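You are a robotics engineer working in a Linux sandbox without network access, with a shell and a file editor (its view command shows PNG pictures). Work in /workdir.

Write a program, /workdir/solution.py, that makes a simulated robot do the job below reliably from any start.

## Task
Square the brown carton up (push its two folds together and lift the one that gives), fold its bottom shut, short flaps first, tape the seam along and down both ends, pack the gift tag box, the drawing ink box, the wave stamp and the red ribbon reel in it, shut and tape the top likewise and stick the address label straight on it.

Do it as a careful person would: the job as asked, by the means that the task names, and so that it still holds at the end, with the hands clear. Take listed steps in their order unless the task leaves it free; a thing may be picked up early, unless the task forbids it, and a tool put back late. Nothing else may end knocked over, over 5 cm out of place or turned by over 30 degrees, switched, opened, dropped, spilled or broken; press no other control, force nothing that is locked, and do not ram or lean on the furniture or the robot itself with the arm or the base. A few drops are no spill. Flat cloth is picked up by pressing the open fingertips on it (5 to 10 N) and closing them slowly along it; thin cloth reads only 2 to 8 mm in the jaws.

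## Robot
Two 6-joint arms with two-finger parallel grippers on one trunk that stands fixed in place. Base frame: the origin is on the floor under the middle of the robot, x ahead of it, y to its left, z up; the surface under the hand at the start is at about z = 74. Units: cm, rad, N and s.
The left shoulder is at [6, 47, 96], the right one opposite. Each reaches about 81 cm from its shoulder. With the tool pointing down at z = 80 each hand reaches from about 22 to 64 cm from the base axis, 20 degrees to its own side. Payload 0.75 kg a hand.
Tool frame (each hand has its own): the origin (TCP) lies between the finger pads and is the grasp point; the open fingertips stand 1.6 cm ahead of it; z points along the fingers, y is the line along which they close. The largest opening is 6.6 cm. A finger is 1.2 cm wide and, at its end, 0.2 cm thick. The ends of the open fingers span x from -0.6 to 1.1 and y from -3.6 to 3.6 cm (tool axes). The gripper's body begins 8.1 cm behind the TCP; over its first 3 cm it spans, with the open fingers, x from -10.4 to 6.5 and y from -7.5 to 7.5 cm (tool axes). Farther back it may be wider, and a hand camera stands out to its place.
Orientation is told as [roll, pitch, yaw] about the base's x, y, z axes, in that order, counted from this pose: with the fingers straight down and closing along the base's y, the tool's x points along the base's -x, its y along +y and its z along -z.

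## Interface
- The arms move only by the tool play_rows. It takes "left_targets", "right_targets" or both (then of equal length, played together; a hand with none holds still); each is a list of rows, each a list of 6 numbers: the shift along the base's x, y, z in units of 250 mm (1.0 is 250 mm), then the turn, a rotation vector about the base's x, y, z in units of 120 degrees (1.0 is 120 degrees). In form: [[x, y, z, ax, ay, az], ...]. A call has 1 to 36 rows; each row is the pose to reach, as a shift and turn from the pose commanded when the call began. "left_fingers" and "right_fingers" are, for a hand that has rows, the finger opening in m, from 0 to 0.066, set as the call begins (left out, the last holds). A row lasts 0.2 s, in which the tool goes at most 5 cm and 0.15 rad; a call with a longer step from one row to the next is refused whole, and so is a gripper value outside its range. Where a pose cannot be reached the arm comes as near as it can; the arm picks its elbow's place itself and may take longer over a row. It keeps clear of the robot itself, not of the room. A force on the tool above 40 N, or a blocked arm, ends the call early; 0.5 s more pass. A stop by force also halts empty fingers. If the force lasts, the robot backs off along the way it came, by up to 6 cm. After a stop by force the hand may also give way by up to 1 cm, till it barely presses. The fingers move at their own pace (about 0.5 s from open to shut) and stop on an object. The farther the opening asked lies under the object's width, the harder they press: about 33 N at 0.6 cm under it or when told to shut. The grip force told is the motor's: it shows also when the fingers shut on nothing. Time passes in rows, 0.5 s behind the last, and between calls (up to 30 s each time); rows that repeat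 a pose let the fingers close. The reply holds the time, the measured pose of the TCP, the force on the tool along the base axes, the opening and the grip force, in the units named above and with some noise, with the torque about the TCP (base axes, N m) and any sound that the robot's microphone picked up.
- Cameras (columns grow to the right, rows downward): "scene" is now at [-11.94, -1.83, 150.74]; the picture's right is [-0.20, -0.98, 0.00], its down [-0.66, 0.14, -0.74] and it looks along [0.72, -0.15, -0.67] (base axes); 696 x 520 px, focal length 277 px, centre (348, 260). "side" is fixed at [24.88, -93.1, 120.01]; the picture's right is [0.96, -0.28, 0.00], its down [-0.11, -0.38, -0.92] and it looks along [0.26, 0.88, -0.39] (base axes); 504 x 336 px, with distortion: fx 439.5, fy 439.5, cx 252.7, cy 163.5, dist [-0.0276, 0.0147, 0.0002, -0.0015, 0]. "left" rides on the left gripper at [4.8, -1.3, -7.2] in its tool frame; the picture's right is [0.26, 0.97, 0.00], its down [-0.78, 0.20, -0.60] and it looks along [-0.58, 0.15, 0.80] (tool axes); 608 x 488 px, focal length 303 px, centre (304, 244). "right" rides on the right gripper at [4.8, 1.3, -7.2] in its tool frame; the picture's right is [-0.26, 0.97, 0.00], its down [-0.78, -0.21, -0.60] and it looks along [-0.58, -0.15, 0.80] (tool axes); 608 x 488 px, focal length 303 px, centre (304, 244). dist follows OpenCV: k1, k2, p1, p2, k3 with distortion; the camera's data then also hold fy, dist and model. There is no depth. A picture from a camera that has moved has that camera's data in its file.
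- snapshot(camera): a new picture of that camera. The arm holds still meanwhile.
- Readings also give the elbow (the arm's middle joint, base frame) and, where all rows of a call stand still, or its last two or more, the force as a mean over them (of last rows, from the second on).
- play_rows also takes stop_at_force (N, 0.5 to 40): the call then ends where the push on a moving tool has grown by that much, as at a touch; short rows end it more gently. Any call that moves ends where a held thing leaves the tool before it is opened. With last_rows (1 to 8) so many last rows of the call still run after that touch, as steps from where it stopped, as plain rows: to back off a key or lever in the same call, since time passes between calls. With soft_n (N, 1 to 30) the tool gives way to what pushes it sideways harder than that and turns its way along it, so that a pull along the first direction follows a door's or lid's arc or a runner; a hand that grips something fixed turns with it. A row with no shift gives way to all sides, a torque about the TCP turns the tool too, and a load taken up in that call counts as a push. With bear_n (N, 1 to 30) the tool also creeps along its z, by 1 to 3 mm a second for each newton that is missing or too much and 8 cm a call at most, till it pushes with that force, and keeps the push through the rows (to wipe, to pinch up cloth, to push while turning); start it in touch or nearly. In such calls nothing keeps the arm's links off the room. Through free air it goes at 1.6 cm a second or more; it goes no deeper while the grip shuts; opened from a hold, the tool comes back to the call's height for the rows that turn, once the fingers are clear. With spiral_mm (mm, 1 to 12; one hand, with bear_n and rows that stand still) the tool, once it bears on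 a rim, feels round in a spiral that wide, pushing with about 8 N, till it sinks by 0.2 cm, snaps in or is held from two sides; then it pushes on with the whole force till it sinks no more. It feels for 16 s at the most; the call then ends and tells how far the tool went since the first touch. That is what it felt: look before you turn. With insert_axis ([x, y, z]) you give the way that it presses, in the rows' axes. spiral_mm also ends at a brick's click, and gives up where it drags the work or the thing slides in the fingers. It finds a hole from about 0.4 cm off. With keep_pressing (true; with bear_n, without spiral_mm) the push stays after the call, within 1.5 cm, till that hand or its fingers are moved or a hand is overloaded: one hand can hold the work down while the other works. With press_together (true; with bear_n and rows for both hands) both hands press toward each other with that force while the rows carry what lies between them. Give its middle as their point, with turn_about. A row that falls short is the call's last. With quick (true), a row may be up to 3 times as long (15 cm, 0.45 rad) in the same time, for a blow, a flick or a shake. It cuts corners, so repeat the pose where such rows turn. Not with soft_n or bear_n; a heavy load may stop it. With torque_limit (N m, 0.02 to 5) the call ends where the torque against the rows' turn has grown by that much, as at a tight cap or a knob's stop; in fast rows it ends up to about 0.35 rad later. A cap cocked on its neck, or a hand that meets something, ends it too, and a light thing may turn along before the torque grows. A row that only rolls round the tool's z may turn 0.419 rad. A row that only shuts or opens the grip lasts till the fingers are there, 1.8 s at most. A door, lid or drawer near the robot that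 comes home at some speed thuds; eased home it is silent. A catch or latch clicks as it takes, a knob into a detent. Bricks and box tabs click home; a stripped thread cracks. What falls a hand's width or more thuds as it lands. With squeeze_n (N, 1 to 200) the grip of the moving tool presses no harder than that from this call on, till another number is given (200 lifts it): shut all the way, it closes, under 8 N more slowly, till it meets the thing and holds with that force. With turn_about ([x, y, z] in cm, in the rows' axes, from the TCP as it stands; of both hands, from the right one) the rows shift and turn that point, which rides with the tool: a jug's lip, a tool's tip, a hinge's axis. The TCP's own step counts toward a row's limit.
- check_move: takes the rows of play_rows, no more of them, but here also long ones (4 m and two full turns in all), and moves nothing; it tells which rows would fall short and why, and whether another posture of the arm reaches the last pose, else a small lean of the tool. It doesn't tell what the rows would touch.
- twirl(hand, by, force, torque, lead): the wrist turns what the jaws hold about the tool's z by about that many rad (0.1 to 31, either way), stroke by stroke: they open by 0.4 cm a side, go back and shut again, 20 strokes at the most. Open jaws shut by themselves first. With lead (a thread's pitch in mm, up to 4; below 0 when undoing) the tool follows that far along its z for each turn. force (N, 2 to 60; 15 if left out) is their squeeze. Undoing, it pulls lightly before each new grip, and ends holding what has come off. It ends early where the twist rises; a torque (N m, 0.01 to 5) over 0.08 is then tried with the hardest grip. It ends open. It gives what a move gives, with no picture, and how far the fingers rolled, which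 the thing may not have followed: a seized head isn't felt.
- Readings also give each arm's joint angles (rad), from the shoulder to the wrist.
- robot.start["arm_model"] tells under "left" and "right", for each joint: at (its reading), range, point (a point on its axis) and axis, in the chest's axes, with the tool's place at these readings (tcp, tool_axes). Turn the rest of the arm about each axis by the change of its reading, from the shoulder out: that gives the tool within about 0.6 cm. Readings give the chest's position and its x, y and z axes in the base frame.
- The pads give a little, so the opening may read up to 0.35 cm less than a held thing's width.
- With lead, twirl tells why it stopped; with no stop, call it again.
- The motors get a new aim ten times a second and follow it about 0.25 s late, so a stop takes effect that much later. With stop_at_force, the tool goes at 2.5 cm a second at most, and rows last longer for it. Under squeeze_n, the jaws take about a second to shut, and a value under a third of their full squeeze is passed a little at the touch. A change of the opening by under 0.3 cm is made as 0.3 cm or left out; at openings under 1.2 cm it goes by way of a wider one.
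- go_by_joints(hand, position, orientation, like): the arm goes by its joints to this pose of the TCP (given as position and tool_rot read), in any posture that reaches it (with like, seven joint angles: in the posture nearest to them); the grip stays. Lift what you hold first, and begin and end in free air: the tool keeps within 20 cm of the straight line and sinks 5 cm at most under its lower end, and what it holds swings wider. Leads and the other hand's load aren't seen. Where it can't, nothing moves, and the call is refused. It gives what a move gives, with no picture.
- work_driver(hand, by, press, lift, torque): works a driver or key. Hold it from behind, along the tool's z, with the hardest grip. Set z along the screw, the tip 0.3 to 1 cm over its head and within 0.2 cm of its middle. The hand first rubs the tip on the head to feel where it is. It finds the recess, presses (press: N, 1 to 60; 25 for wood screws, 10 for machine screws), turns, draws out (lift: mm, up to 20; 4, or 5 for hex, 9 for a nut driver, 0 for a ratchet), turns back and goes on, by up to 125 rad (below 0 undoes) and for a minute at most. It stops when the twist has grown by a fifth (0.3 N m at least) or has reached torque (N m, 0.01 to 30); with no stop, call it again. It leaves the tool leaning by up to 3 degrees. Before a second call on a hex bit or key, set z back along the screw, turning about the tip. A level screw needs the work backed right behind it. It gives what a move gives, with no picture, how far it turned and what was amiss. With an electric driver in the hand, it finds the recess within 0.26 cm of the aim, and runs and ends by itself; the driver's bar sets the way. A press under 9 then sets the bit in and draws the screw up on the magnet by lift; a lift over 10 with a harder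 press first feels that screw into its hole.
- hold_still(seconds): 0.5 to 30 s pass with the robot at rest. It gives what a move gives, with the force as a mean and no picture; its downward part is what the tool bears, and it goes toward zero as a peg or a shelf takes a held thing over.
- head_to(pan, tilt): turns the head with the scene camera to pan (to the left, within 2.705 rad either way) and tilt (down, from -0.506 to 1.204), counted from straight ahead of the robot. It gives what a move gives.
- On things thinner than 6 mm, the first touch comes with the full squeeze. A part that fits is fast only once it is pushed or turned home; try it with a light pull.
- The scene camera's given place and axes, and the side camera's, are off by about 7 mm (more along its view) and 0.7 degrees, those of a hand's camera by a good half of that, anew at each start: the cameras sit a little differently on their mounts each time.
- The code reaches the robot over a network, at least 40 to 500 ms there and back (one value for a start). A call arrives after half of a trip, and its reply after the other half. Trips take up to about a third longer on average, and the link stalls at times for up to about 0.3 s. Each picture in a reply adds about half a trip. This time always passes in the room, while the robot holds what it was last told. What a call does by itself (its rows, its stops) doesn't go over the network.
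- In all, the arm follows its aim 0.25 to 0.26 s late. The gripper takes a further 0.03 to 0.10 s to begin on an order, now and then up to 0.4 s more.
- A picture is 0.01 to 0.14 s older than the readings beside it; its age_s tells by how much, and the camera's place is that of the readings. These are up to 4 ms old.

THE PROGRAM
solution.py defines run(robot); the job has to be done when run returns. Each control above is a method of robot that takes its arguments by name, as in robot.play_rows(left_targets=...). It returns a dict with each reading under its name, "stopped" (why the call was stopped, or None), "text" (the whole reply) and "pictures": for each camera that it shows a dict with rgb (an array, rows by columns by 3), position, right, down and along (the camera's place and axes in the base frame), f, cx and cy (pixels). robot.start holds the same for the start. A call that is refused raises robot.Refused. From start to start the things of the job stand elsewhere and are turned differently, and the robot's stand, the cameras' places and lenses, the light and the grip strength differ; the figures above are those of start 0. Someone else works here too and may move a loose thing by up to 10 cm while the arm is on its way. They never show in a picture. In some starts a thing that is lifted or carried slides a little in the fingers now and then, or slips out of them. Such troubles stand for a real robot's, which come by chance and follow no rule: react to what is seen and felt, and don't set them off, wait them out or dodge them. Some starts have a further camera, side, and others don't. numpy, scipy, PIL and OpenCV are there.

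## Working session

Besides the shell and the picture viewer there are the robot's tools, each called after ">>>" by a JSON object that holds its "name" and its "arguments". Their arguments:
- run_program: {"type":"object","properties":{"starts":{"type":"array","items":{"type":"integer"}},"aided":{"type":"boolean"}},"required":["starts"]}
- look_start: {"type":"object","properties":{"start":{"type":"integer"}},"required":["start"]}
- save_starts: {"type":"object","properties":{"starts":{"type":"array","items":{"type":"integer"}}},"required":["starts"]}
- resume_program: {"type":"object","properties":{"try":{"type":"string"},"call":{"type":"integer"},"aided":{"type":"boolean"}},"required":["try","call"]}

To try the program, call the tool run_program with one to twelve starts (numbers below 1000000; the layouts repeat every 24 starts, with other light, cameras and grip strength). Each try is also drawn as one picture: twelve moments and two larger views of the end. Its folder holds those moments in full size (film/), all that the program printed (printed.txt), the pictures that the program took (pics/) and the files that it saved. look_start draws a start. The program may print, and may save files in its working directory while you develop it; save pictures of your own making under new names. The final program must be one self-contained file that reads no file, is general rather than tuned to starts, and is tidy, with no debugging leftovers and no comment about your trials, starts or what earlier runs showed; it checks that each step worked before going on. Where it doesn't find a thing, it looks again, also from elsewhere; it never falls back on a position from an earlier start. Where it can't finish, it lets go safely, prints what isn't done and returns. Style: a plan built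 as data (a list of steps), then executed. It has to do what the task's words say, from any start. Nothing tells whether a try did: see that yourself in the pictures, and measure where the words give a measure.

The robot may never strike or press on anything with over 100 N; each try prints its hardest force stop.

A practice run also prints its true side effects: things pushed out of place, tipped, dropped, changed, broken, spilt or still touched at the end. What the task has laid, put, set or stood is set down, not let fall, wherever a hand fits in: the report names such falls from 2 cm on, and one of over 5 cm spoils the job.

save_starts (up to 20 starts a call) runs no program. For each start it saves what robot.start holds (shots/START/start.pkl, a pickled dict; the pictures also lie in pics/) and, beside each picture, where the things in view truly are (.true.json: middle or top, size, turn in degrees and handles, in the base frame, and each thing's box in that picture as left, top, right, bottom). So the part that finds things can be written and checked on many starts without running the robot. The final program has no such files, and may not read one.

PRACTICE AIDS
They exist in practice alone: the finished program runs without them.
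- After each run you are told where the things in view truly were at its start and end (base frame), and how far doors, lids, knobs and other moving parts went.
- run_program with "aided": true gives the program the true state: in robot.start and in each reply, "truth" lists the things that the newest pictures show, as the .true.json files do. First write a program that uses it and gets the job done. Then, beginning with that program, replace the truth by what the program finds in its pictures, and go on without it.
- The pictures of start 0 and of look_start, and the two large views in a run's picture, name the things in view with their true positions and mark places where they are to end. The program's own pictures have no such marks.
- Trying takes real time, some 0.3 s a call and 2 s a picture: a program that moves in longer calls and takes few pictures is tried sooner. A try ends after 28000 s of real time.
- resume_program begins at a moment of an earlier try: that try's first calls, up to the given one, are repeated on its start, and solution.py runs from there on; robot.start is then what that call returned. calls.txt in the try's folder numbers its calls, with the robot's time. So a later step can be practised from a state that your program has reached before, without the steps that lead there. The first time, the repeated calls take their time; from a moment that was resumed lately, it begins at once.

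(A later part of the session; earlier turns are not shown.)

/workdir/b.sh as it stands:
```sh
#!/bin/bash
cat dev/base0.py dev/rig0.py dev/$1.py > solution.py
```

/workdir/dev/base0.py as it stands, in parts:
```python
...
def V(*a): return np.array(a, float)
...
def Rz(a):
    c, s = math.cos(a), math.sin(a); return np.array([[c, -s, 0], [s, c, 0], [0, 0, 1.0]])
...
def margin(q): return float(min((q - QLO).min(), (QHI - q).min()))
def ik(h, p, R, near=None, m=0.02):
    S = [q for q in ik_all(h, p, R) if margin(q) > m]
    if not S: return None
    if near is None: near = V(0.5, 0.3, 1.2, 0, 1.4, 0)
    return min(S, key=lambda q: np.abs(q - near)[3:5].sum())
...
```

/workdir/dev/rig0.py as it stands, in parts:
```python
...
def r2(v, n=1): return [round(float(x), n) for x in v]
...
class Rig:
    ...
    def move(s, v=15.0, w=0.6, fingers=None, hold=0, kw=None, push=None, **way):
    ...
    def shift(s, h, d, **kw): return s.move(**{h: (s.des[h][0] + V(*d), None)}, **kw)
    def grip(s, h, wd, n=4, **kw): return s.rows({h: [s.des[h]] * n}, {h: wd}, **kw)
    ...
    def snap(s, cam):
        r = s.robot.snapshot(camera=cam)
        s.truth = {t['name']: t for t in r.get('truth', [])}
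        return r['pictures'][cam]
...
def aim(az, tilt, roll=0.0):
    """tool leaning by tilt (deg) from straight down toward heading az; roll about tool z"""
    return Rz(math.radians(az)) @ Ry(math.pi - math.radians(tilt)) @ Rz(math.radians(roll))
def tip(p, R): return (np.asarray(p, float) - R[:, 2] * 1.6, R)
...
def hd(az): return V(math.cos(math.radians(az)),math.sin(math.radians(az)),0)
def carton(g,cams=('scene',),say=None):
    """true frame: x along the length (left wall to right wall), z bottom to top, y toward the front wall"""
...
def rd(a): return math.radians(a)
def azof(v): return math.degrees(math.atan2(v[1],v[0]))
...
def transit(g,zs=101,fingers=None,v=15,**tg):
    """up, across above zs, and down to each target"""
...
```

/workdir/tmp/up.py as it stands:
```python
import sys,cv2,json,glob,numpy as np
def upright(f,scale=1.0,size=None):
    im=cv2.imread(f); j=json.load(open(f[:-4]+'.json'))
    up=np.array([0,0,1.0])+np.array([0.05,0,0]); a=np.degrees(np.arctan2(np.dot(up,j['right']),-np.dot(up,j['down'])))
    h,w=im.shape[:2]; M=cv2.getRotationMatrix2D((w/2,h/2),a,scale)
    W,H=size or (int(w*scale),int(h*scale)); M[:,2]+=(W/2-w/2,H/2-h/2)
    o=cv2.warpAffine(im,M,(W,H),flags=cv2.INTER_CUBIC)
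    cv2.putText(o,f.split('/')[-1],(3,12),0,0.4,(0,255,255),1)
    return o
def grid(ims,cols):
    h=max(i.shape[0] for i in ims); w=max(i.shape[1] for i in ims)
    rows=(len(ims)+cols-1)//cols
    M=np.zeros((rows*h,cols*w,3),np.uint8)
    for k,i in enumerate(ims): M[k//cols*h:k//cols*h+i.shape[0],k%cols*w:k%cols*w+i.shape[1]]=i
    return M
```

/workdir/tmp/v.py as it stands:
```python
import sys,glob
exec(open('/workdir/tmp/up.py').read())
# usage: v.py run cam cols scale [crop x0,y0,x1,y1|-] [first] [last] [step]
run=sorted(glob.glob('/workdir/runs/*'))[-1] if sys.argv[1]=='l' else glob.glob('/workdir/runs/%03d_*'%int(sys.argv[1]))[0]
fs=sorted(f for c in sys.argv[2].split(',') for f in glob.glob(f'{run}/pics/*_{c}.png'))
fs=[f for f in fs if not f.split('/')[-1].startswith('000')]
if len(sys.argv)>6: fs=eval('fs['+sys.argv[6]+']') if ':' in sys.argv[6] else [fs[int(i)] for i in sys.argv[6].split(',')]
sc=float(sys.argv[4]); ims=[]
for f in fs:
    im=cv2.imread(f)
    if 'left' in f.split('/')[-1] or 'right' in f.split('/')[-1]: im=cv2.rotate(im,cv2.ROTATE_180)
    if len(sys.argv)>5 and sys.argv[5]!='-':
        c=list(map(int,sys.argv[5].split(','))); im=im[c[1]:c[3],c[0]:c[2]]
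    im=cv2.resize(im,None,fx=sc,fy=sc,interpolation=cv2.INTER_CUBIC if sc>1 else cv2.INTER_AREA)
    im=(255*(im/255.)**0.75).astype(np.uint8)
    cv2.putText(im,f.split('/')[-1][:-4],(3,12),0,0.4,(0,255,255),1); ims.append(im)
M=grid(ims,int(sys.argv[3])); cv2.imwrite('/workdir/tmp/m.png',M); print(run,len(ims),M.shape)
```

>>> {"name": "resume_program", "arguments": {"try": "023_start3", "call": 104, "aided": true}}

```text
start 3: the program ran to its end; ended at 153 s after 27 calls; force stops 0; side effects: none; picture: runs/030_start3/film.png
truly, at the start (base frame, cm): brown carton middle [44.0, -13.2, 74.2], turned -66.0 degrees; gift tag box middle [34.9, 10.6, 75.5], turned -77.0 degrees; brown carton inside top [39.9, -15.0, 81.3], turned -66.0 degrees; drawing ink box middle [36.0, 21.9, 76.7], turned 27.0 degrees; wave stamp middle [53.1, 9.3, 75.3], turned -143.0 degrees; red ribbon reel middle [55.3, 19.8, 75.2], turned -104.0 degrees; address label middle [64.1, 14.3, 81.5], turned -85.0 degrees; brown carton left bottom flap middle [35.2, -13.8, 74.8], turned to 0.0 degrees (shut 90.0, open 0.0); brown carton left wall middle [42.8, -10.5, 74.8], turned to 2.0 degrees (shut 90.0, open 0.0); brown carton front bottom flap middle [36.1, -16.7, 74.2], turned to 0.0 degrees (shut 90.0, open 0.0); brown carton left top flap middle [50.3, -7.1, 74.8], turned to 0.0 degrees (shut 90.0, open 0.0); brown carton front top flap middle [51.9, -9.7, 74.2], turned to 0.0 degrees (shut 90.0, open 0.0); brown carton back bottom flap middle [41.7, -29.5, 75.1], turned to 0.0 degrees (shut 90.0, open 0.0); brown carton back wall middle [49.6, -26.0, 75.1], turned to 178.0 degrees (shut 90.0, open 0.0); brown carton back top flap middle [57.5, -22.6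, 75.1], turned to 0.0 degrees (shut 90.0, open 0.0); blue tape gun middle [54.5, -46.7, 76.9], turned 22.0 degrees
truly, at the end (base frame, cm): brown carton middle [36.9, -13.7, 86.1], turned -74.0 degrees; gift tag box middle [34.9, 10.6, 75.5], turned -77.0 degrees; brown carton inside top [43.8, -11.7, 90.6], turned -74.0 degrees; drawing ink box middle [36.0, 21.9, 76.7], turned 27.0 degrees; wave stamp middle [53.1, 9.3, 75.3], turned -143.0 degrees; red ribbon reel middle [55.3, 19.8, 75.2], turned -104.0 degrees; address label middle [64.1, 14.3, 81.5], turned -85.0 degrees; brown carton left bottom flap middle [41.0, -1.9, 94.4], turned to 0.0 degrees (shut 90.0, open 0.0); brown carton right bottom flap middle [46.6, -21.5, 94.4], turned to 0.2 degrees (shut 90.0, open 0.0); brown carton back bottom flap middle [50.6, -9.8, 94.8], turned to 1.5 degrees (shut 90.0, open 0.0); brown carton left wall middle [41.0, -1.9, 86.1], turned to 90.0 degrees (shut 90.0, open 0.0); brown carton front bottom flap middle [37.0, -13.7, 94.8], turned to 1.3 degrees (shut 90.0, open 0.0); brown carton right wall middle [46.6, -21.5, 86.1], turned to 90.0 degrees (shut 90.0, open 0.0); brown carton back wall middle [50.7, -9.8, 86.1], turned to 90.0 degrees (shut 90.0, open 0.0); brown carton left top flap middle [41.0, -1.9, 77.9], turned to 0.0 degrees (shut 90.0, open 0.0); brown carton back top flap middle [50.7, -9.8, 77.5], turned to 0.7 degrees (shut 90.0, open 0.0)
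truly, parts that move: brown carton left bottom flap turns from 90 (shut) to 0 (open) degrees: 0 at the start, 0 to 0 on the way, 0 at the end; brown carton left wall turns from 90 (shut) to 0 (open) degrees: 2 at the start, 2 to 91.7 on the way, 90 at the end; brown carton front bottom flap turns from 90 (shut) to 0 (open) degrees: 0 at the start, 0 to 1.4 on the way, 1.3 at the end; brown carton left top flap turns from 90 (shut) to 0 (open) degrees: 0 at the start, 0 to 0 on the way, 0 at the end; brown carton front top flap turns from 90 (shut) to 0 (open) degrees: 0 at the start, -0.5 to 0.1 on the way, -0.4 at the end; brown carton back bottom flap turns from 90 (shut) to 0 (open) degrees: 0 at the start, 0 to 1.6 on the way, 1.5 at the end; brown carton back wall turns from 90 (shut) to 0 (open) degrees: 178 at the start, 88.3 to 178 on the way, 90 at the end; brown carton back top flap turns from 90 (shut) to 0 (open) degrees: 0 at the start, 0 to 0.8 on the way, 0.7 at the end
resumed from /workdir/runs/023_start3/states.pkl 116.2
[116.2] start c [42.7, -11.3, 81.4] ex [0.26, -0.96, 0.0] ez [0.96, 0.26, 0.0] th 87 {bb: 2, bt: 0, fb: 1, ft: 0, lb: 0, lt: 0, rb: 0} res 0.06
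[136.2] touch c [42.6, -10.7, 81.4] ex [0.26, -0.96, -0.0] ez [0.96, 0.26, 0.0] th 88 {bb: 2, bt: 0, fb: 1, lb: 0, lt: 0, rb: 0, rt: 0} res 0.06
[138.1] squeezed c [43.0, -11.0, 81.4] ex [0.24, -0.97, -0.0] ez [0.97, 0.24, -0.0] th 88 {bb: 2, bt: 0, fb: 1, lb: 0, lt: 0, rb: 0, rt: 0} res 0.07
[138.1]  L p[40.0, 0.9, 83.6] d[0.5, 0.4, 0.1] F[-7.0, 11.0, 4.0] w0.0 R p[46.7, -23.3, 83.5] d[0.7, -0.3, 0.4] F[4.0, -8.0, 2.0] w6.55
[140.4] lifted c [43.0, -11.1, 89.7] ex [0.26, -0.97, 0.0] ez [0.97, 0.26, -0.0] th 91 {bb: 2, bt: 0, fb: 1, lb: 0, lt: 0, rb: 0, rt: 0} res 0.07
[142.9] half c [43.0, -11.3, 90.0] ex [0.25, -0.97, 0.0] ez [0.69, 0.18, -0.7] th 92 {bb: 2, bt: 0, lb: 0, lt: 0, rb: 0, rt: 0} res 0.05
[145.4] turned c [42.8, -11.3, 89.9] ex [0.27, -0.96, 0.01] ez [0.02, -0.0, -1.0] th 90 {bb: 2, bt: 0, fb: 1, ft: 0, lb: 0, lt: 0, rb: 0} res 0.04
[147.3] down c [44.2, -12.1, 86.1] ex [0.26, -0.96, -0.0] ez [-0.0, 0.0, -1.0] th 90 {bb: 2, bt: 1, fb: 1, ft: 0, lb: 0, lt: 0, rb: 0} res 0.07
[147.3]  L p[42.8, 0.3, 87.2] d[0.3, 0.1, 1.0] F[-6.0, 10.0, 7.0] w0.0 R p[49.8, -23.7, 86.8] d[0.8, -0.4, 0.9] F[-3.0, -7.0, 7.0] w6.5
[150.0] end c [43.8, -11.7, 86.1] ex [0.27, -0.96, -0.0] ez [-0.0, 0.0, -1.0] th 90 {bb: 2, bt: 1, ft: 0, lb: 0, lt: 0, rb: 0} res 0.04
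```

```bash
cd /workdir && cat > dev/e1.py <<'EOF'
def flaps(g,tag):
    g.snap('scene'); T=g.truth
    print(f'[{g.t}]',tag,{''.join(x[0] for x in k.split()[2:4]):round(t['now']) for k,t in sorted(T.items()) if k.endswith('bottom flap')},r2(g.F['right'],0))
def run(robot):
    g=Rig(robot)
    c,K,th=carton(g,say='start')
    n=-K[:,0]; H=c+K[:,0]*10.17+Z*4.68
    R=aim(azof(n)-90,0)
    def at(a,r=4.5,o=.4): 
        a=rd(a); return tip(H+r*(math.sin(a)*n+math.cos(a)*Z)+o*(-math.cos(a)*n+math.sin(a)*Z),R)
    transit(g,right=at(0,5,3),fingers={'right':0})
    cur=0
    for a,dw in ((45,0),(90,0),(90,3),(110,0),(125,0),(125,3),(145,0)):
        g.move(right=[at(x) for x in np.linspace(cur,a,6)],v=6,hold=1+dw*5); flaps(g,f'at {a} dw {dw}')
        g.move(right=[at(x,o=1) for x in np.linspace(a,cur,5)]); flaps(g,'  back')
    robot.hold_still(seconds=10); flaps(g,'later'); carton(g,say='end')
EOF
./b.sh e1
```

```text
(no output)
```

>>> {"name": "resume_program", "arguments": {"try": "030_start3", "call": 131, "aided": true}}

```text
start 3: the program ran to its end; ended at 207 s after 34 calls; force stops 0; side effects: none; picture: runs/031_start3/film.png
truly, at the start (base frame, cm): brown carton middle [44.0, -13.2, 74.2], turned -66.0 degrees; gift tag box middle [34.9, 10.6, 75.5], turned -77.0 degrees; brown carton inside top [39.9, -15.0, 81.3], turned -66.0 degrees; drawing ink box middle [36.0, 21.9, 76.7], turned 27.0 degrees; wave stamp middle [53.1, 9.3, 75.3], turned -143.0 degrees; red ribbon reel middle [55.3, 19.8, 75.2], turned -104.0 degrees; address label middle [64.1, 14.3, 81.5], turned -85.0 degrees; brown carton left bottom flap middle [35.2, -13.8, 74.8], turned to 0.0 degrees (shut 90.0, open 0.0); brown carton left wall middle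 [42.8, -10.5, 74.8], turned to 2.0 degrees (shut 90.0, open 0.0); brown carton front bottom flap middle [36.1, -16.7, 74.2], turned to 0.0 degrees (shut 90.0, open 0.0); brown carton left top flap middle [50.3, -7.1, 74.8], turned to 0.0 degrees (shut 90.0, open 0.0); brown carton front top flap middle [51.9, -9.7, 74.2], turned to 0.0 degrees (shut 90.0, open 0.0); brown carton back bottom flap middle [41.7, -29.5, 75.1], turned to 0.0 degrees (shut 90.0, open 0.0); brown carton back wall middle [49.6, -26.0, 75.1], turned to 178.0 degrees (shut 90.0, open 0.0); brown carton back top flap middle [57.5, -22.6, 75.1], turned to 0.0 degrees (shut 90.0, open 0.0); blue tape gun middle [54.5, -46.7, 76.9], turned 22.0 degrees
truly, at the end (base frame, cm): brown carton middle [35.0, -6.5, 86.1], turned -71.0 degrees; gift tag box middle [34.9, 10.6, 75.5], turned -77.0 degrees; brown carton inside top [41.8, -4.2, 90.6], turned -71.0 degrees; drawing ink box middle [36.0, 21.9, 76.7], turned 27.0 degrees; wave stamp middle [53.1, 9.3, 75.3], turned -143.0 degrees; red ribbon reel middle [55.3, 19.8, 75.2], turned -104.0 degrees; address label middle [64.1, 14.3, 81.5], turned -85.0 degrees; brown carton right bottom flap middle [45.1, -14.2, 94.4], turned to 0.8 degrees (shut 90.0, open 0.0); brown carton left bottom flap middle [38.7, 5.0, 94.4], turned to 0.0 degrees (shut 90.0, open 0.0); brown carton right wall middle [45.1, -14.3, 86.1], turned to 86.3 degrees (shut 90.0, open 0.0); brown carton back bottom flap middle [48.7, -2.8, 94.8], turned to 1.4 degrees (shut 90.0, open 0.0); brown carton front bottom flap middle [35.0, -6.5, 94.8], turned to 1.3 degrees (shut 90.0, open 0.0); brown carton left wall middle [38.7, 5.0, 86.1], turned to 86.3 degrees (shut 90.0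, open 0.0); brown carton right top flap middle [45.1, -14.3, 77.9], turned to -0.0 degrees (shut 90.0, open 0.0); brown carton back wall middle [48.8, -2.8, 86.1], turned to 93.7 degrees (shut 90.0, open 0.0); brown carton back top flap middle [48.8, -2.8, 77.5], turned to 1.3 degrees (shut 90.0, open 0.0)
truly, parts that move: brown carton left bottom flap turns from 90 (shut) to 0 (open) degrees: 0 at the start, 0 to 0 on the way, 0 at the end; brown carton left wall turns from 90 (shut) to 0 (open) degrees: 2 at the start, 2 to 91.7 on the way, 86.3 at the end; brown carton front bottom flap turns from 90 (shut) to 0 (open) degrees: 0 at the start, 0 to 1.4 on the way, 1.3 at the end; brown carton left top flap turns from 90 (shut) to 0 (open) degrees: 0 at the start, 0 to 0 on the way, 0 at the end; brown carton front top flap turns from 90 (shut) to 0 (open) degrees: 0 at the start, -1 to 0.1 on the way, -1 at the end; brown carton back bottom flap turns from 90 (shut) to 0 (open) degrees: 0 at the start, 0 to 1.6 on the way, 1.4 at the end; brown carton back wall turns from 90 (shut) to 0 (open) degrees: 178 at the start, 88.3 to 178 on the way, 93.7 at the end; brown carton back top flap turns from 90 (shut) to 0 (open) degrees: 0 at the start, 0 to 3.3 on the way, 1.3 at the end
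resumed from /workdir/runs/030_start3/states.pkl 152.5
[152.5] start c [43.8, -11.7, 86.1] ex [0.27, -0.96, -0.0] ez [0.0, 0.0, -1.0] th 90 {bb: 2, bt: 1, fb: 1, lb: 0, lt: 0, rb: 0} res 0.05
[159.9] at 45 dw 0 {'bb': 2, 'fb': 1, 'lb': 0, 'rb': 2} [-2.0, -3.0, 2.0]
[161.6]   back {'bb': 2, 'fb': 1, 'lb': 0, 'rb': 2} [8.0, 4.0, 0.0]
[164.6] at 90 dw 0 {'bb': 1, 'fb': 1, 'lb': 0, 'rb': 2} [1.0, 0.0, 3.0]
[166.2]   back {'bb': 1, 'fb': 1, 'lb': 0, 'rb': 2} [7.0, 4.0, 1.0]
[172.3] at 90 dw 3 {'bb': 1, 'fb': 1, 'lb': 0, 'rb': 2} [1.0, -1.0, 3.0]
[173.9]   back {'bb': 1, 'fb': 1, 'lb': 0, 'rb': 2} [7.0, 4.0, 0.0]
[177.0] at 110 dw 0 {'bb': 1, 'fb': 1, 'lb': 0, 'rb': 2} [2.0, 0.0, 3.0]
[178.6]   back {'bb': 1, 'fb': 1, 'lb': 0, 'rb': 2} [6.0, 4.0, 1.0]
[181.7] at 125 dw 0 {'bb': 1, 'fb': 1, 'lb': 0, 'rb': 2} [0.0, 1.0, 9.0]
[183.4]   back {'bb': 1, 'fb': 1, 'lb': 0, 'rb': 1} [6.0, 4.0, 1.0]
[189.4] at 125 dw 3 {'bb': 1, 'fb': 1, 'lb': 0, 'rb': 1} [-3.0, -2.0, 6.0]
[191.1]   back {'bb': 1, 'fb': 1, 'lb': 0, 'rb': 1} [7.0, 4.0, 1.0]
[194.1] at 145 dw 0 {'bb': 1, 'fb': 1, 'lb': 0, 'rb': 1} [2.0, 1.0, 19.0]
[195.8]   back {'bb': 1, 'fb': 1, 'lb': 0, 'rb': 1} [7.0, 3.0, 1.0]
[195.8] later {'bb': 1, 'fb': 1, 'lb': 0, 'rb': 1} [7.0, 3.0, 1.0]
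[195.8] end c [41.9, -4.6, 86.1] ex [0.32, -0.95, 0.0] ez [0.0, -0.0, -1.0] th 86 {bb: 1, bt: 1, fb: 1, lb: 0, rb: 1, rt: 0} res 0.05
```

```bash
cd /workdir && cat >> dev/rig0.py <<'EOF'
def flaps(g,tag,end='bottom'):
    g.snap('scene'); T=g.truth
    print(f'[{g.t}]',tag,' '.join(k.split()[2][0]+str(round(t['now'])) for k,t in sorted(T.items()) if k.endswith(end+' flap')),'L',r2(g.F['left'],0),'R',r2(g.F['right'],0))
def arc(H,n,R,a,r=4.5,o=.4):
    a=rd(a); return tip(H+r*(math.sin(a)*n+math.cos(a)*Z)+o*(-math.cos(a)*n+math.sin(a)*Z),R)
EOF
cat > dev/e1.py <<'EOF'
def run(robot):
    g=Rig(robot)
    c,K,th=carton(g,say='start')
    n={'right':-K[:,0],'left':K[:,0]}; H={h:c-n[h]*10.17+Z*4.68 for h in n}
    R={h:aim(azof(n[h]),52) for h in n}
    def at(As,**k): return {h:[arc(H[h],n[h],R[h],a,**k) for a in As] for h in n}
    transit(g,**{h:arc(H[h],n[h],R[h],0,5,3) for h in n},fingers={'right':0,'left':0})
    cur=0
    for a,dw in ((20,0),(45,0),(90,0),(90,3),(105,0)):
        g.move(**at(np.linspace(cur,a,6)),v=6,hold=1+dw*5); flaps(g,f'at {a} dw {dw}')
        g.move(**at(np.linspace(a,cur,5),o=1)); flaps(g,'  back')
    robot.hold_still(seconds=10); flaps(g,'later'); carton(g,say='end')
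EOF
./b.sh e1
```

```text
(no output)
```

>>> {"name": "resume_program", "arguments": {"try": "030_start3", "call": 131, "aided": true}}

```text
start 3: the program ran to its end; ended at 200 s after 28 calls; force stops 0; side effects: none; picture: runs/032_start3/film.png
truly, at the start (base frame, cm): brown carton middle [44.0, -13.2, 74.2], turned -66.0 degrees; gift tag box middle [34.9, 10.6, 75.5], turned -77.0 degrees; brown carton inside top [39.9, -15.0, 81.3], turned -66.0 degrees; drawing ink box middle [36.0, 21.9, 76.7], turned 27.0 degrees; wave stamp middle [53.1, 9.3, 75.3], turned -143.0 degrees; red ribbon reel middle [55.3, 19.8, 75.2], turned -104.0 degrees; address label middle [64.1, 14.3, 81.5], turned -85.0 degrees; brown carton left bottom flap middle [35.2, -13.8, 74.8], turned to 0.0 degrees (shut 90.0, open 0.0); brown carton left wall middle [42.8, -10.5, 74.8], turned to 2.0 degrees (shut 90.0, open 0.0); brown carton front bottom flap middle [36.1, -16.7, 74.2], turned to 0.0 degrees (shut 90.0, open 0.0); brown carton left top flap middle [50.3, -7.1, 74.8], turned to 0.0 degrees (shut 90.0, open 0.0); brown carton front top flap middle [51.9, -9.7, 74.2], turned to 0.0 degrees (shut 90.0, open 0.0); brown carton back bottom flap middle [41.7, -29.5, 75.1], turned to 0.0 degrees (shut 90.0, open 0.0); brown carton back wall middle [49.6, -26.0, 75.1], turned to 178.0 degrees (shut 90.0, open 0.0); brown carton back top flap middle [57.5, -22.6, 75.1], turned to 0.0 degrees (shut 90.0, open 0.0); blue tape gun middle [54.5, -46.7, 76.9], turned 22.0 degrees
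truly, at the end (base frame, cm): brown carton middle [36.0, -20.5, 86.1], turned 1.0 degrees; gift tag box middle [34.9, 10.6, 75.5], turned -77.0 degrees; drawing ink box middle [36.0, 21.9, 76.7], turned 27.0 degrees; wave stamp middle [53.1, 9.3, 75.3], turned -143.0 degrees; red ribbon reel middle [55.3, 19.8, 75.2], turned -104.0 degrees; address label middle [64.1, 14.3, 81.5], turned -85.0 degrees; brown carton back bottom flap middle [42.1, -7.5, 94.8], turned to 0.6 degrees (shut 90.0, open 0.0); brown carton right bottom flap middle [49.3, -14.0, 94.4], turned to -1.4 degrees (shut 90.0, open 0.0); brown carton front bottom flap middle [36.0, -20.5, 94.8], turned to 0.1 degrees (shut 90.0, open 0.0); brown carton back wall middle [42.1, -7.5, 86.1], turned to 116.8 degrees (shut 90.0, open 0.0); brown carton right wall middle [49.2, -13.9, 86.1], turned to 63.2 degrees (shut 90.0, open 0.0); brown carton left bottom flap middle [28.9, -14.1, 94.4], turned to 1.2 degrees (shut 90.0, open 0.0); brown carton back top flap middle [42.1, -7.6, 77.5], turned to 1.2 degrees (shut 90.0, open 0.0); brown carton left wall middle [28.9, -14.0, 86.1], turned to 63.2 degrees (shut 90.0, open 0.0); brown carton right top flap middle [49.2, -13.9, 77.9], turned to -0.0 degrees (shut 90.0, open 0.0); brown carton front top flap middle [36.0, -20.5, 77.5], turned to -1.1 degrees (shut 90.0, open 0.0)
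truly, parts that move: brown carton left bottom flap turns from 90 (shut) to 0 (open) degrees: 0 at the start, 0 to 14.7 on the way, 1.2 at the end; brown carton left wall turns from 90 (shut) to 0 (open) degrees: 2 at the start, 2 to 90 on the way, 63.2 at the end; brown carton front bottom flap turns from 90 (shut) to 0 (open) degrees: 0 at the start, -1.6 to 1.3 on the way, 0.1 at the end; brown carton left top flap turns from 90 (shut) to 0 (open) degrees: 0 at the start, 0 to 0 on the way, 0 at the end; brown carton front top flap turns from 90 (shut) to 0 (open) degrees: 0 at the start, -1.1 to 0 on the way, -1.1 at the end; brown carton back bottom flap turns from 90 (shut) to 0 (open) degrees: 0 at the start, -1.7 to 1.5 on the way, 0.6 at the end; brown carton back wall turns from 90 (shut) to 0 (open) degrees: 178 at the start, 90 to 178 on the way, 116.8 at the end; brown carton back top flap turns from 90 (shut) to 0 (open) degrees: 0 at the start, 0 to 2.4 on the way, 1.2 at the end
resumed from /workdir/runs/030_start3/states.pkl 152.5
[152.5] start c [43.8, -11.7, 86.1] ex [0.27, -0.96, -0.0] ez [0.0, 0.0, -1.0] th 90 {bb: 2, bt: 1, fb: 1, lb: 0, lt: 0, rb: 0} res 0.05
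[166.6] at 20 dw 0 b1 f1 l15 r10 L [-4.0, 9.0, 2.0] R [4.0, -3.0, 1.0]
[168.2]   back b1 f1 l1 r1 L [4.0, -5.0, -1.0] R [-2.0, -0.0, -1.0]
[170.3] at 45 dw 0 b-1 f-1 l3 r3 L [-4.0, 5.0, 3.0] R [1.0, -2.0, 1.0]
[171.9]   back b-1 f-1 l1 r2 L [5.0, -3.0, -1.0] R [-1.0, 0.0, -2.0]
[175.0] at 90 dw 0 b-2 f-2 l4 r4 L [-3.0, 6.0, 8.0] R [2.0, -3.0, 8.0]
[176.6]   back b-1 f-1 l1 r1 L [5.0, -3.0, -1.0] R [0.0, -0.0, -2.0]
[182.7] at 90 dw 3 b0 f-1 l1 r0 L [-2.0, 5.0, 1.0] R [-0.0, -2.0, 6.0]
[184.4]   back b0 f-1 l1 r0 L [4.0, -5.0, -0.0] R [-0.0, 0.0, -2.0]
[187.4] at 105 dw 0 b1 f0 l1 r-2 L [2.0, 2.0, 6.0] R [-1.0, -4.0, 15.0]
[189.0]   back b1 f0 l1 r-1 L [4.0, -4.0, -2.0] R [0.0, 0.0, -2.0]
[189.0] later b1 f0 l1 r-1 L [4.0, -4.0, -2.0] R [0.0, 0.0, -2.0]
[189.0] end c [39.0, -14.0, 86.1] ex [1.0, 0.02, 0.0] ez [0.0, -0.0, -1.0] th 63 {bb: 1, bt: 1, fb: 0, ft: -1, lb: 1, rb: -1, rt: 0} res 0.05
```

```bash
cd /workdir && cat > dev/e1.py <<'EOF'
def run(robot):
    g=Rig(robot)
    c,K,th=carton(g,say='start')
    n={'right':-K[:,0],'left':K[:,0]}; H={h:c-n[h]*10.17+Z*4.68 for h in n}
    R={h:aim(azof(n[h]),52) for h in n}
    def at(As,**k): return {h:[arc(H[h],n[h],R[h],a,**k) for a in As] for h in n}
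    transit(g,**{h:arc(H[h],n[h],R[h],0,5,3) for h in n},fingers={'right':6.6,'left':6.6})
    cur=0
    for a,dw in ((30,0),(60,0),(90,0),(90,4)):
        g.move(**at(np.linspace(cur,a,6)),v=6,hold=1+dw*5); flaps(g,f'at {a} dw {dw}')
        g.move(**at(np.linspace(a,cur,5),o=1)); flaps(g,'  back')
    g.move(**at([0]*30,o=1),hold=30); flaps(g,'later'); carton(g,say='end')
EOF
./b.sh e1
```

```text
(no output)
```

>>> {"name": "resume_program", "arguments": {"try": "030_start3", "call": 131, "aided": true}}

```text
start 3: the program ran to its end; ended at 199 s after 25 calls; force stops 0; side effects: none; picture: runs/033_start3/film.png
truly, at the start (base frame, cm): brown carton middle [44.0, -13.2, 74.2], turned -66.0 degrees; gift tag box middle [34.9, 10.6, 75.5], turned -77.0 degrees; brown carton inside top [39.9, -15.0, 81.3], turned -66.0 degrees; drawing ink box middle [36.0, 21.9, 76.7], turned 27.0 degrees; wave stamp middle [53.1, 9.3, 75.3], turned -143.0 degrees; red ribbon reel middle [55.3, 19.8, 75.2], turned -104.0 degrees; address label middle [64.1, 14.3, 81.5], turned -85.0 degrees; brown carton left bottom flap middle [35.2, -13.8, 74.8], turned to 0.0 degrees (shut 90.0, open 0.0); brown carton left wall middle [42.8, -10.5, 74.8], turned to 2.0 degrees (shut 90.0, open 0.0); brown carton front bottom flap middle [36.1, -16.7, 74.2], turned to 0.0 degrees (shut 90.0, open 0.0); brown carton left top flap middle [50.3, -7.1, 74.8], turned to 0.0 degrees (shut 90.0, open 0.0); brown carton front top flap middle [51.9, -9.7, 74.2], turned to 0.0 degrees (shut 90.0, open 0.0); brown carton back bottom flap middle [41.7, -29.5, 75.1], turned to 0.0 degrees (shut 90.0, open 0.0); brown carton back wall middle [49.6, -26.0, 75.1],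 turned to 178.0 degrees (shut 90.0, open 0.0); brown carton back top flap middle [57.5, -22.6, 75.1], turned to 0.0 degrees (shut 90.0, open 0.0); blue tape gun middle [54.5, -46.7, 76.9], turned 22.0 degrees
truly, at the end (base frame, cm): brown carton middle [37.0, -13.3, 86.1], turned -72.0 degrees; gift tag box middle [34.9, 10.6, 75.5], turned -77.0 degrees; brown carton inside top [43.9, -11.1, 90.6], turned -72.0 degrees; drawing ink box middle [36.0, 21.9, 76.7], turned 27.0 degrees; wave stamp middle [53.1, 9.3, 75.3], turned -143.0 degrees; red ribbon reel middle [55.3, 19.8, 75.2], turned -104.0 degrees; address label middle [64.1, 14.3, 81.5], turned -85.0 degrees; brown carton left bottom flap middle [41.6, -4.5, 93.0], turned to 52.0 degrees (shut 90.0, open 0.0); brown carton right bottom flap middle [46.3, -18.3, 92.9], turned to 54.8 degrees (shut 90.0, open 0.0); brown carton left wall middle [40.8, -1.7, 86.1], turned to 87.3 degrees (shut 90.0, open 0.0); brown carton right wall middle [47.1, -21.1, 86.1], turned to 87.3 degrees (shut 90.0, open 0.0); brown carton front bottom flap middle [36.9, -13.4, 94.8], turned to -1.5 degrees (shut 90.0, open 0.0); brown carton back bottom flap middle [50.9, -9.5, 94.8], turned to -0.8 degrees (shut 90.0, open 0.0); brown carton back wall middle [50.9, -9.5, 86.1], turned to 92.7 degrees (shut 90.0, open 0.0); brown carton left top flap middle [40.8, -1.7, 77.9], turned to 0.0 degrees (shut 90.0, open 0.0); brown carton front top flap middle [37.1, -13.3, 77.5], turned to 0.6 degrees (shut 90.0, open 0.0)
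truly, parts that move: brown carton left bottom flap turns from 90 (shut) to 0 (open) degrees: 0 at the start, 0 to 90.7 on the way, 52 at the end; brown carton left wall turns from 90 (shut) to 0 (open) degrees: 2 at the start, 2 to 90 on the way, 87.3 at the end; brown carton front bottom flap turns from 90 (shut) to 0 (open) degrees: 0 at the start, -2.1 to 1.3 on the way, -1.5 at the end; brown carton left top flap turns from 90 (shut) to 0 (open) degrees: 0 at the start, 0 to 0 on the way, 0 at the end; brown carton front top flap turns from 90 (shut) to 0 (open) degrees: 0 at the start, 0 to 0.6 on the way, 0.6 at the end; brown carton back bottom flap turns from 90 (shut) to 0 (open) degrees: 0 at the start, -0.8 to 1.5 on the way, -0.8 at the end; brown carton back wall turns from 90 (shut) to 0 (open) degrees: 178 at the start, 90 to 178 on the way, 92.7 at the end; brown carton back top flap turns from 90 (shut) to 0 (open) degrees: 0 at the start, 0 to 0.7 on the way, 0.7 at the end
resumed from /workdir/runs/030_start3/states.pkl 152.5
[152.5] start c [43.8, -11.7, 86.1] ex [0.27, -0.96, -0.0] ez [0.0, 0.0, -1.0] th 90 {bb: 2, bt: 1, fb: 1, lb: 0, lt: 0, rb: 0} res 0.05
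[166.8] at 30 dw 0 b1 f1 l26 r13 L [-4.0, 10.0, 3.0] R [3.0, -7.0, 2.0]
[168.4]   back b1 f1 l10 r1 L [4.0, -4.0, -1.0] R [-5.0, -0.0, -0.0]
[170.5] at 60 dw 0 b0 f-2 l60 r37 L [-5.0, 11.0, 5.0] R [4.0, -7.0, 6.0]
[172.2]   back b0 f-2 l29 r16 L [4.0, -4.0, -1.0] R [-1.0, 0.0, -2.0]
[175.3] at 90 dw 0 b-1 f-2 l88 r94 L [0.0, 2.0, 4.0] R [0.0, 0.0, 6.0]
[176.9]   back b-1 f-2 l45 r47 L [4.0, -4.0, -1.0] R [-0.0, 0.0, -2.0]
[184.0] at 90 dw 4 b-1 f-2 l91 r96 L [-2.0, 2.0, 3.0] R [0.0, 1.0, 4.0]
[185.6]   back b-1 f-2 l52 r55 L [4.0, -4.0, -0.0] R [-0.0, -0.0, -2.0]
[198.8] later b-1 f-2 l52 r55 L [3.0, -3.0, -1.0] R [1.0, 0.0, -1.0]
[198.8] end c [44.0, -11.4, 86.1] ex [0.31, -0.95, 0.0] ez [0.0, 0.0, -1.0] th 87 {bb: -1, fb: -2, lb: 52, lt: 0, rb: 55, rt: 0} res 0.05
```

```bash
cd /workdir && python3 - <<'EOF'
import json,glob
T=json.load(open(glob.glob('shots/3/pics/*scene.true.json')[0]))
T=T if isinstance(T,list) else T.get('things',T)
for t in T:
    if 'carton' in t['name']: print({k:v for k,v in t.items() if k not in('box',)})
EOF
python3 tmp/v.py l scene 2 2.5 200,150,440,330 -2,-1
```

```text
{'name': 'brown carton', 'centre': [44.0, -13.2, 74.2], 'size': [20.0, 10.1, 0.4], 'yaw': -66.0, 'tilt': 0, 'foot_top_z': [74.0, 74.3]}
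{'name': 'brown carton inside', 'top': [39.9, -15.0, 81.3], 'size': [18.8, 12.8], 'yaw': -66.0}
{'name': 'brown carton left bottom flap', 'centre': [35.2, -13.8, 74.8], 'handles': [[33.6, -16.9, 74.9]], 'moves': 'turns', 'axis': [0.4, -0.91, 0.03], 'pivot': [38.5, -12.4, 74.8], 'now': 0.0, 'shut_open': [90.0, 0.0]}
{'name': 'brown carton left wall', 'centre': [42.8, -10.5, 74.8], 'moves': 'turns', 'axis': [-0.92, -0.4, 0.0], 'pivot': [45.6, -16.9, 74.9], 'now': 2.0, 'shut_open': [90.0, 0.0]}
{'name': 'brown carton front bottom flap', 'centre': [36.1, -16.7, 74.2], 'handles': [[32.3, -14.8, 74.2]], 'moves': 'turns', 'axis': [-0.4, 0.92, 0.0], 'pivot': [39.3, -15.3, 74.2], 'now': 0.0, 'shut_open': [90.0, 0.0]}
{'name': 'brown carton left top flap', 'centre': [50.3, -7.1, 74.8], 'handles': [[52.8, -6.0, 74.8]], 'moves': 'turns', 'axis': [-0.4, 0.91, -0.03], 'pivot': [47.0, -8.6, 74.8], 'now': 0.0, 'shut_open': [90.0, 0.0]}
{'name': 'brown carton front top flap', 'centre': [51.9, -9.7, 74.2], 'handles': [[54.4, -8.6, 74.2]], 'moves': 'turns', 'axis': [0.4, -0.92, 0.0], 'pivot': [48.6, -11.2, 74.2], 'now': 0.0, 'shut_open': [90.0, 0.0]}
{'name': 'brown carton back bottom flap', 'centre': [41.7, -29.5, 75.1], 'handles': [[40.5, -33.6, 75.1]], 'moves': 'turns', 'axis': [0.4, -0.92, 0.0], 'pivot': [45.0, -28.1, 75.1], 'now': 0.0, 'shut_open': [90.0, 0.0]}
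{'name': 'brown carton back wall', 'centre': [49.6, -26.0, 75.1], 'moves': 'turns', 'axis': [-0.92, -0.4, 0.0], 'pivot': [53.6, -35.2, 74.9], 'now': 178.0, 'shut_open': [90.0, 0.0]}
{'name': 'brown carton back top flap', 'centre': [57.5, -22.6, 75.1], 'handles': [[60.0, -21.5, 75.1]], 'moves': 'turns', 'axis': [-0.4, 0.92, 0.0], 'pivot': [54.3, -24.0, 75.1], 'now': 0.0, 'shut_open': [90.0, 0.0]}
/workdir/runs/033_start3 2 (450, 1200, 3)
```

View /workdir/tmp/m.png

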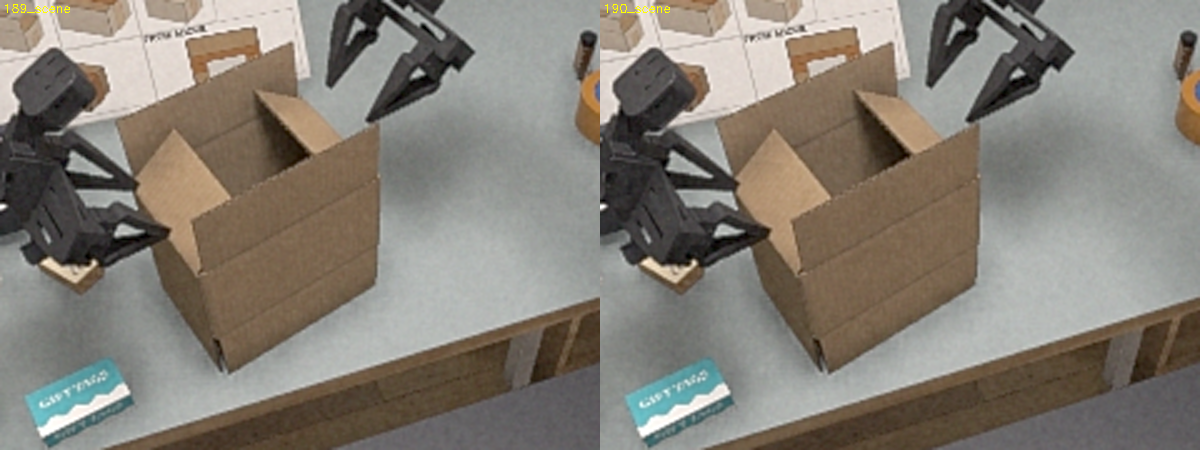

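```bash
cd /workdir && cat >> dev/rig0.py <<'EOF'
def swing(g,c,K,side,to,daz,top=12.07,h='right',tilt=0):
    """pinch the upright long flap on side (+1 front, -1 back), carry the carton to 'to', turned by daz"""
    off=K[:,1]*7.175*side+Z*(top-1.6)
    cands=[aim(azof(K[:,0])+k,tilt) for k in (0,180)]
    def sc(R0):
        q=None;m=9
        for s in np.linspace(0,1,6):
            q=ik(h,c+(V(*to,c[2])-c)*s+Rz(rd(daz*s))@off,Rz(rd(daz*s))@R0,near=q)
            if q is None: return -9
            m=min(m,margin(q),3.0-abs(q[5]))
        return m
    R0=max(cands,key=sc)
    transit(g,**{h:(c+off+Z*4,R0)},fingers={h:4}); g.move(**{h:(c+off,R0)},v=8); g.grip(h,0,n=3)
    g.move(**{h:[(c+(V(*to,c[2])-c)*s+Rz(rd(daz*s))@off,Rz(rd(daz*s))@R0) for s in np.linspace(0,1,7)[1:]]},v=8,w=.5,hold=1)
    g.grip(h,3,n=2); g.shift(h,(0,0,5))
EOF
cat > dev/e1.py <<'EOF'
def run(robot):
    g=Rig(robot)
    c,K,th=carton(g,say='start')
    g.move(left=(g.des['left'][0]+V(-3,12,12),None))
    swing(g,c,K,1,(46,-12),-10-azof(K[:,0]))
    c,K,th=carton(g,say='swung')
    n={'right':-K[:,1],'left':K[:,1]}; H={h:c-n[h]*7.175+Z*5.07 for h in n}
    R={h:aim(azof(n[h]),52) for h in n}
    def at(As,**k): return {h:[arc(H[h],n[h],R[h],a,**k) for a in As] for h in n}
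    transit(g,**{h:arc(H[h],n[h],R[h],0,5,3) for h in n},fingers={'right':6.6,'left':6.6})
    g.move(**at([0]),v=6); cur=0
    for a in (10,20,30,45,60,75,90):
        g.move(**at(np.linspace(cur,a,3),r=5),v=4,hold=1); flaps(g,f'at {a}'); cur=a
    carton(g,say='end'); g.snap('side')
EOF
./b.sh e1
```

```text
(no output)
```

>>> {"name": "resume_program", "arguments": {"try": "033_start3", "call": 156, "aided": true}}

```text
start 3: the program crashed; ended at 230 s after 23 calls; force stops 0; side effects: carton back bottom is still touched; carton front bottom is still touched; picture: runs/034_start3/film.png
truly, at the start (base frame, cm): brown carton middle [44.0, -13.2, 74.2], turned -66.0 degrees; gift tag box middle [34.9, 10.6, 75.5], turned -77.0 degrees; brown carton inside top [39.9, -15.0, 81.3], turned -66.0 degrees; drawing ink box middle [36.0, 21.9, 76.7], turned 27.0 degrees; wave stamp middle [53.1, 9.3, 75.3], turned -143.0 degrees; red ribbon reel middle [55.3, 19.8, 75.2], turned -104.0 degrees; address label middle [64.1, 14.3, 81.5], turned -85.0 degrees; brown carton left bottom flap middle [35.2, -13.8, 74.8], turned to 0.0 degrees (shut 90.0, open 0.0); brown carton left wall middle [42.8, -10.5, 74.8], turned to 2.0 degrees (shut 90.0, open 0.0); brown carton front bottom flap middle [36.1, -16.7, 74.2], turned to 0.0 degrees (shut 90.0, open 0.0); brown carton left top flap middle [50.3, -7.1, 74.8], turned to 0.0 degrees (shut 90.0, open 0.0); brown carton front top flap middle [51.9, -9.7, 74.2], turned to 0.0 degrees (shut 90.0, open 0.0); brown carton back bottom flap middle [41.7, -29.5, 75.1], turned to 0.0 degrees (shut 90.0, open 0.0); brown carton back wall middle [49.6, -26.0, 75.1], turned to 178.0 degrees (shut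 90.0, open 0.0); brown carton back top flap middle [57.5, -22.6, 75.1], turned to 0.0 degrees (shut 90.0, open 0.0); blue tape gun middle [54.5, -46.7, 76.9], turned 22.0 degrees
truly, at the end (base frame, cm): brown carton middle [45.8, -17.9, 86.1], turned -13.0 degrees; gift tag box middle [34.9, 10.6, 75.5], turned -77.0 degrees; drawing ink box middle [36.0, 21.9, 76.7], turned 27.0 degrees; wave stamp middle [53.1, 9.3, 75.3], turned -143.0 degrees; red ribbon reel middle [55.3, 19.8, 75.2], turned -104.0 degrees; address label middle [64.1, 14.3, 81.5], turned -85.0 degrees; brown carton front bottom flap middle [45.8, -17.7, 94.8], turned to 4.5 degrees (shut 90.0, open 0.0); brown carton back bottom flap middle [48.9, -4.2, 94.8], turned to 4.7 degrees (shut 90.0, open 0.0); brown carton back wall middle [48.9, -3.9, 86.1], turned to 90.2 degrees (shut 90.0, open 0.0); brown carton right bottom flap middle [54.4, -12.5, 92.9], turned to 54.7 degrees (shut 90.0, open 0.0); brown carton left bottom flap middle [40.1, -9.3, 93.0], turned to 52.0 degrees (shut 90.0, open 0.0); brown carton right wall middle [57.3, -13.1, 86.1], turned to 89.8 degrees (shut 90.0, open 0.0); brown carton left wall middle [37.4, -8.7, 86.1], turned to 89.8 degrees (shut 90.0, open 0.0); brown carton front top flap middle [45.8, -17.9, 77.5], turned to 0.2 degrees (shut 90.0, open 0.0); brown carton back top flap middle [48.9, -4.0, 77.5], turned to 2.1 degrees (shut 90.0, open 0.0); brown carton left top flap middle [37.4, -8.7, 77.9], turned to 0.0 degrees (shut 90.0, open 0.0)
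truly, parts that move: brown carton left bottom flap turns from 90 (shut) to 0 (open) degrees: 0 at the start, 0 to 90.7 on the way, 52 at the end; brown carton left wall turns from 90 (shut) to 0 (open) degrees: 2 at the start, 2 to 90 on the way, 89.8 at the end; brown carton front bottom flap turns from 90 (shut) to 0 (open) degrees: 0 at the start, -2.1 to 4.5 on the way, 4.5 at the end; brown carton left top flap turns from 90 (shut) to 0 (open) degrees: 0 at the start, 0 to 0 on the way, 0 at the end; brown carton front top flap turns from 90 (shut) to 0 (open) degrees: 0 at the start, 0 to 0.9 on the way, 0.2 at the end; brown carton back bottom flap turns from 90 (shut) to 0 (open) degrees: 0 at the start, -0.8 to 4.7 on the way, 4.7 at the end; brown carton back wall turns from 90 (shut) to 0 (open) degrees: 178 at the start, 90 to 178 on the way, 90.2 at the end; brown carton back top flap turns from 90 (shut) to 0 (open) degrees: 0 at the start, 0 to 2.1 on the way, 2.1 at the end
resumed from /workdir/runs/033_start3/states.pkl 199.0
[199.0] start c [44.0, -11.4, 86.1] ex [0.31, -0.95, 0.0] ez [0.0, 0.0, -1.0] th 87 {bb: -1, fb: -2, lb: 52, lt: 0, rb: 55, rt: 0} res 0.05
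[216.4] swung c [46.9, -12.0, 86.1] ex [0.98, -0.19, 0.0] ez [0.0, -0.0, -1.0] th 87 {bb: -1, fb: 0, ft: 0, lb: 52, lt: 0, rb: 55, rt: 0} res 0.05
[225.0] at 10 b5 f4 l52 r55 L [-8.0, 9.0, -1.0] R [-4.0, -6.0, 1.0]
[226.5] at 20 b5 f4 l52 r55 L [-7.0, 12.0, -1.0] R [-6.0, -9.0, 1.0]
[227.9] at 30 b5 f4 l52 r55 L [-5.0, 15.0, 0.0] R [-7.0, -12.0, 0.0]
[229.6] at 45 b5 f4 l52 r55 L [-3.0, 16.0, 1.0] R [-7.0, -17.0, 2.0]
Traceback (most recent call last):
  File "solution.py", line 384, in run
    g.move(**at(np.linspace(cur,a,3),r=5),v=4,hold=1); flaps(g,f'at {a}'); cur=a
    ~~~~~~^^^^^^^^^^^^^^^^^^^^^^^^^^^^^^^^^^^^^^^^^^^
  File "solution.py", line 179, in move
    return s.rows(P, fingers, push, **(kw or {}))
           ~~~~~~^^^^^^^^^^^^^^^^^^^^^^^^^^^^^^^^
  File "solution.py", line 132, in rows
    C = {h: s.aim_for(h, L + [L[-1]] * (n - len(L)), s.push[h], V(*(push or {}).get(h, s.push[h]))) for h, L in P.items()}
            ~~~~~~~~~^^^^^^^^^^^^^^^^^^^^^^^^^^^^^^^^^^^^^^^^^^^^^^^^^^^^^^^^^^^^^^^^^^^^^^^^^^^^^^
  File "solution.py", line 123, in aim_for
    if q is None or margin(q) < 0 and margin(q) < margin(q0) - 1e-6: raise RuntimeError(f'unreachable {h} {r2(p)} {q}')
                                                                     ^^^^^^^^^^^^^^^^^^^^^^^^^^^^^^^^^^^^^^^^^^^^^^^^^^
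RuntimeError: unreachable left [47.7, -7.8, 95.0] None
```

```bash
cd /workdir && cat > dev/e1.py <<'EOF'
def run(robot):
    g=Rig(robot)
    c,K,th=carton(g,say='start')
    g.move(left=(g.des['left'][0]+V(-3,14,12),None))
    for sg,ws in ((1,(4.5,3.5,2.5,1.8)),(-1,(4.5,3.2))):
        c,K,th=carton(g)
        n=-K[:,0]*sg; H=c-n*10.17+Z*4.68
        R=aim(azof(K[:,0])+90,8)
        at=lambda w,z: tip(H+n*(w/2-.2-max(0,w-4.5))+Z*z+hd(azof(K[:,0])+90)*1.2,R)
        transit(g,right=at(5.5,6),fingers={'right':5.5})
        g.move(right=at(5.5,0),v=5); flaps(g,'z0')
        g.move(right=at(5.5,-3.3),v=5); flaps(g,'z-3')
        for w in ws:
            g.move(right=at(w,-3.3),fingers={'right':w},hold=2); flaps(g,f"w {w} {g.w['right']} {g.r['right_grasp_force']}")
        g.snap('side')
        g.move(right=at(w,-3.3),hold=10)
        g.move(right=at(5.5,-3.3),fingers={'right':5.5},hold=1)
        g.move(right=at(5.5,6),v=8); flaps(g,'out')
    carton(g,say='end')
EOF
./b.sh e1
```

```text
(no output)
```

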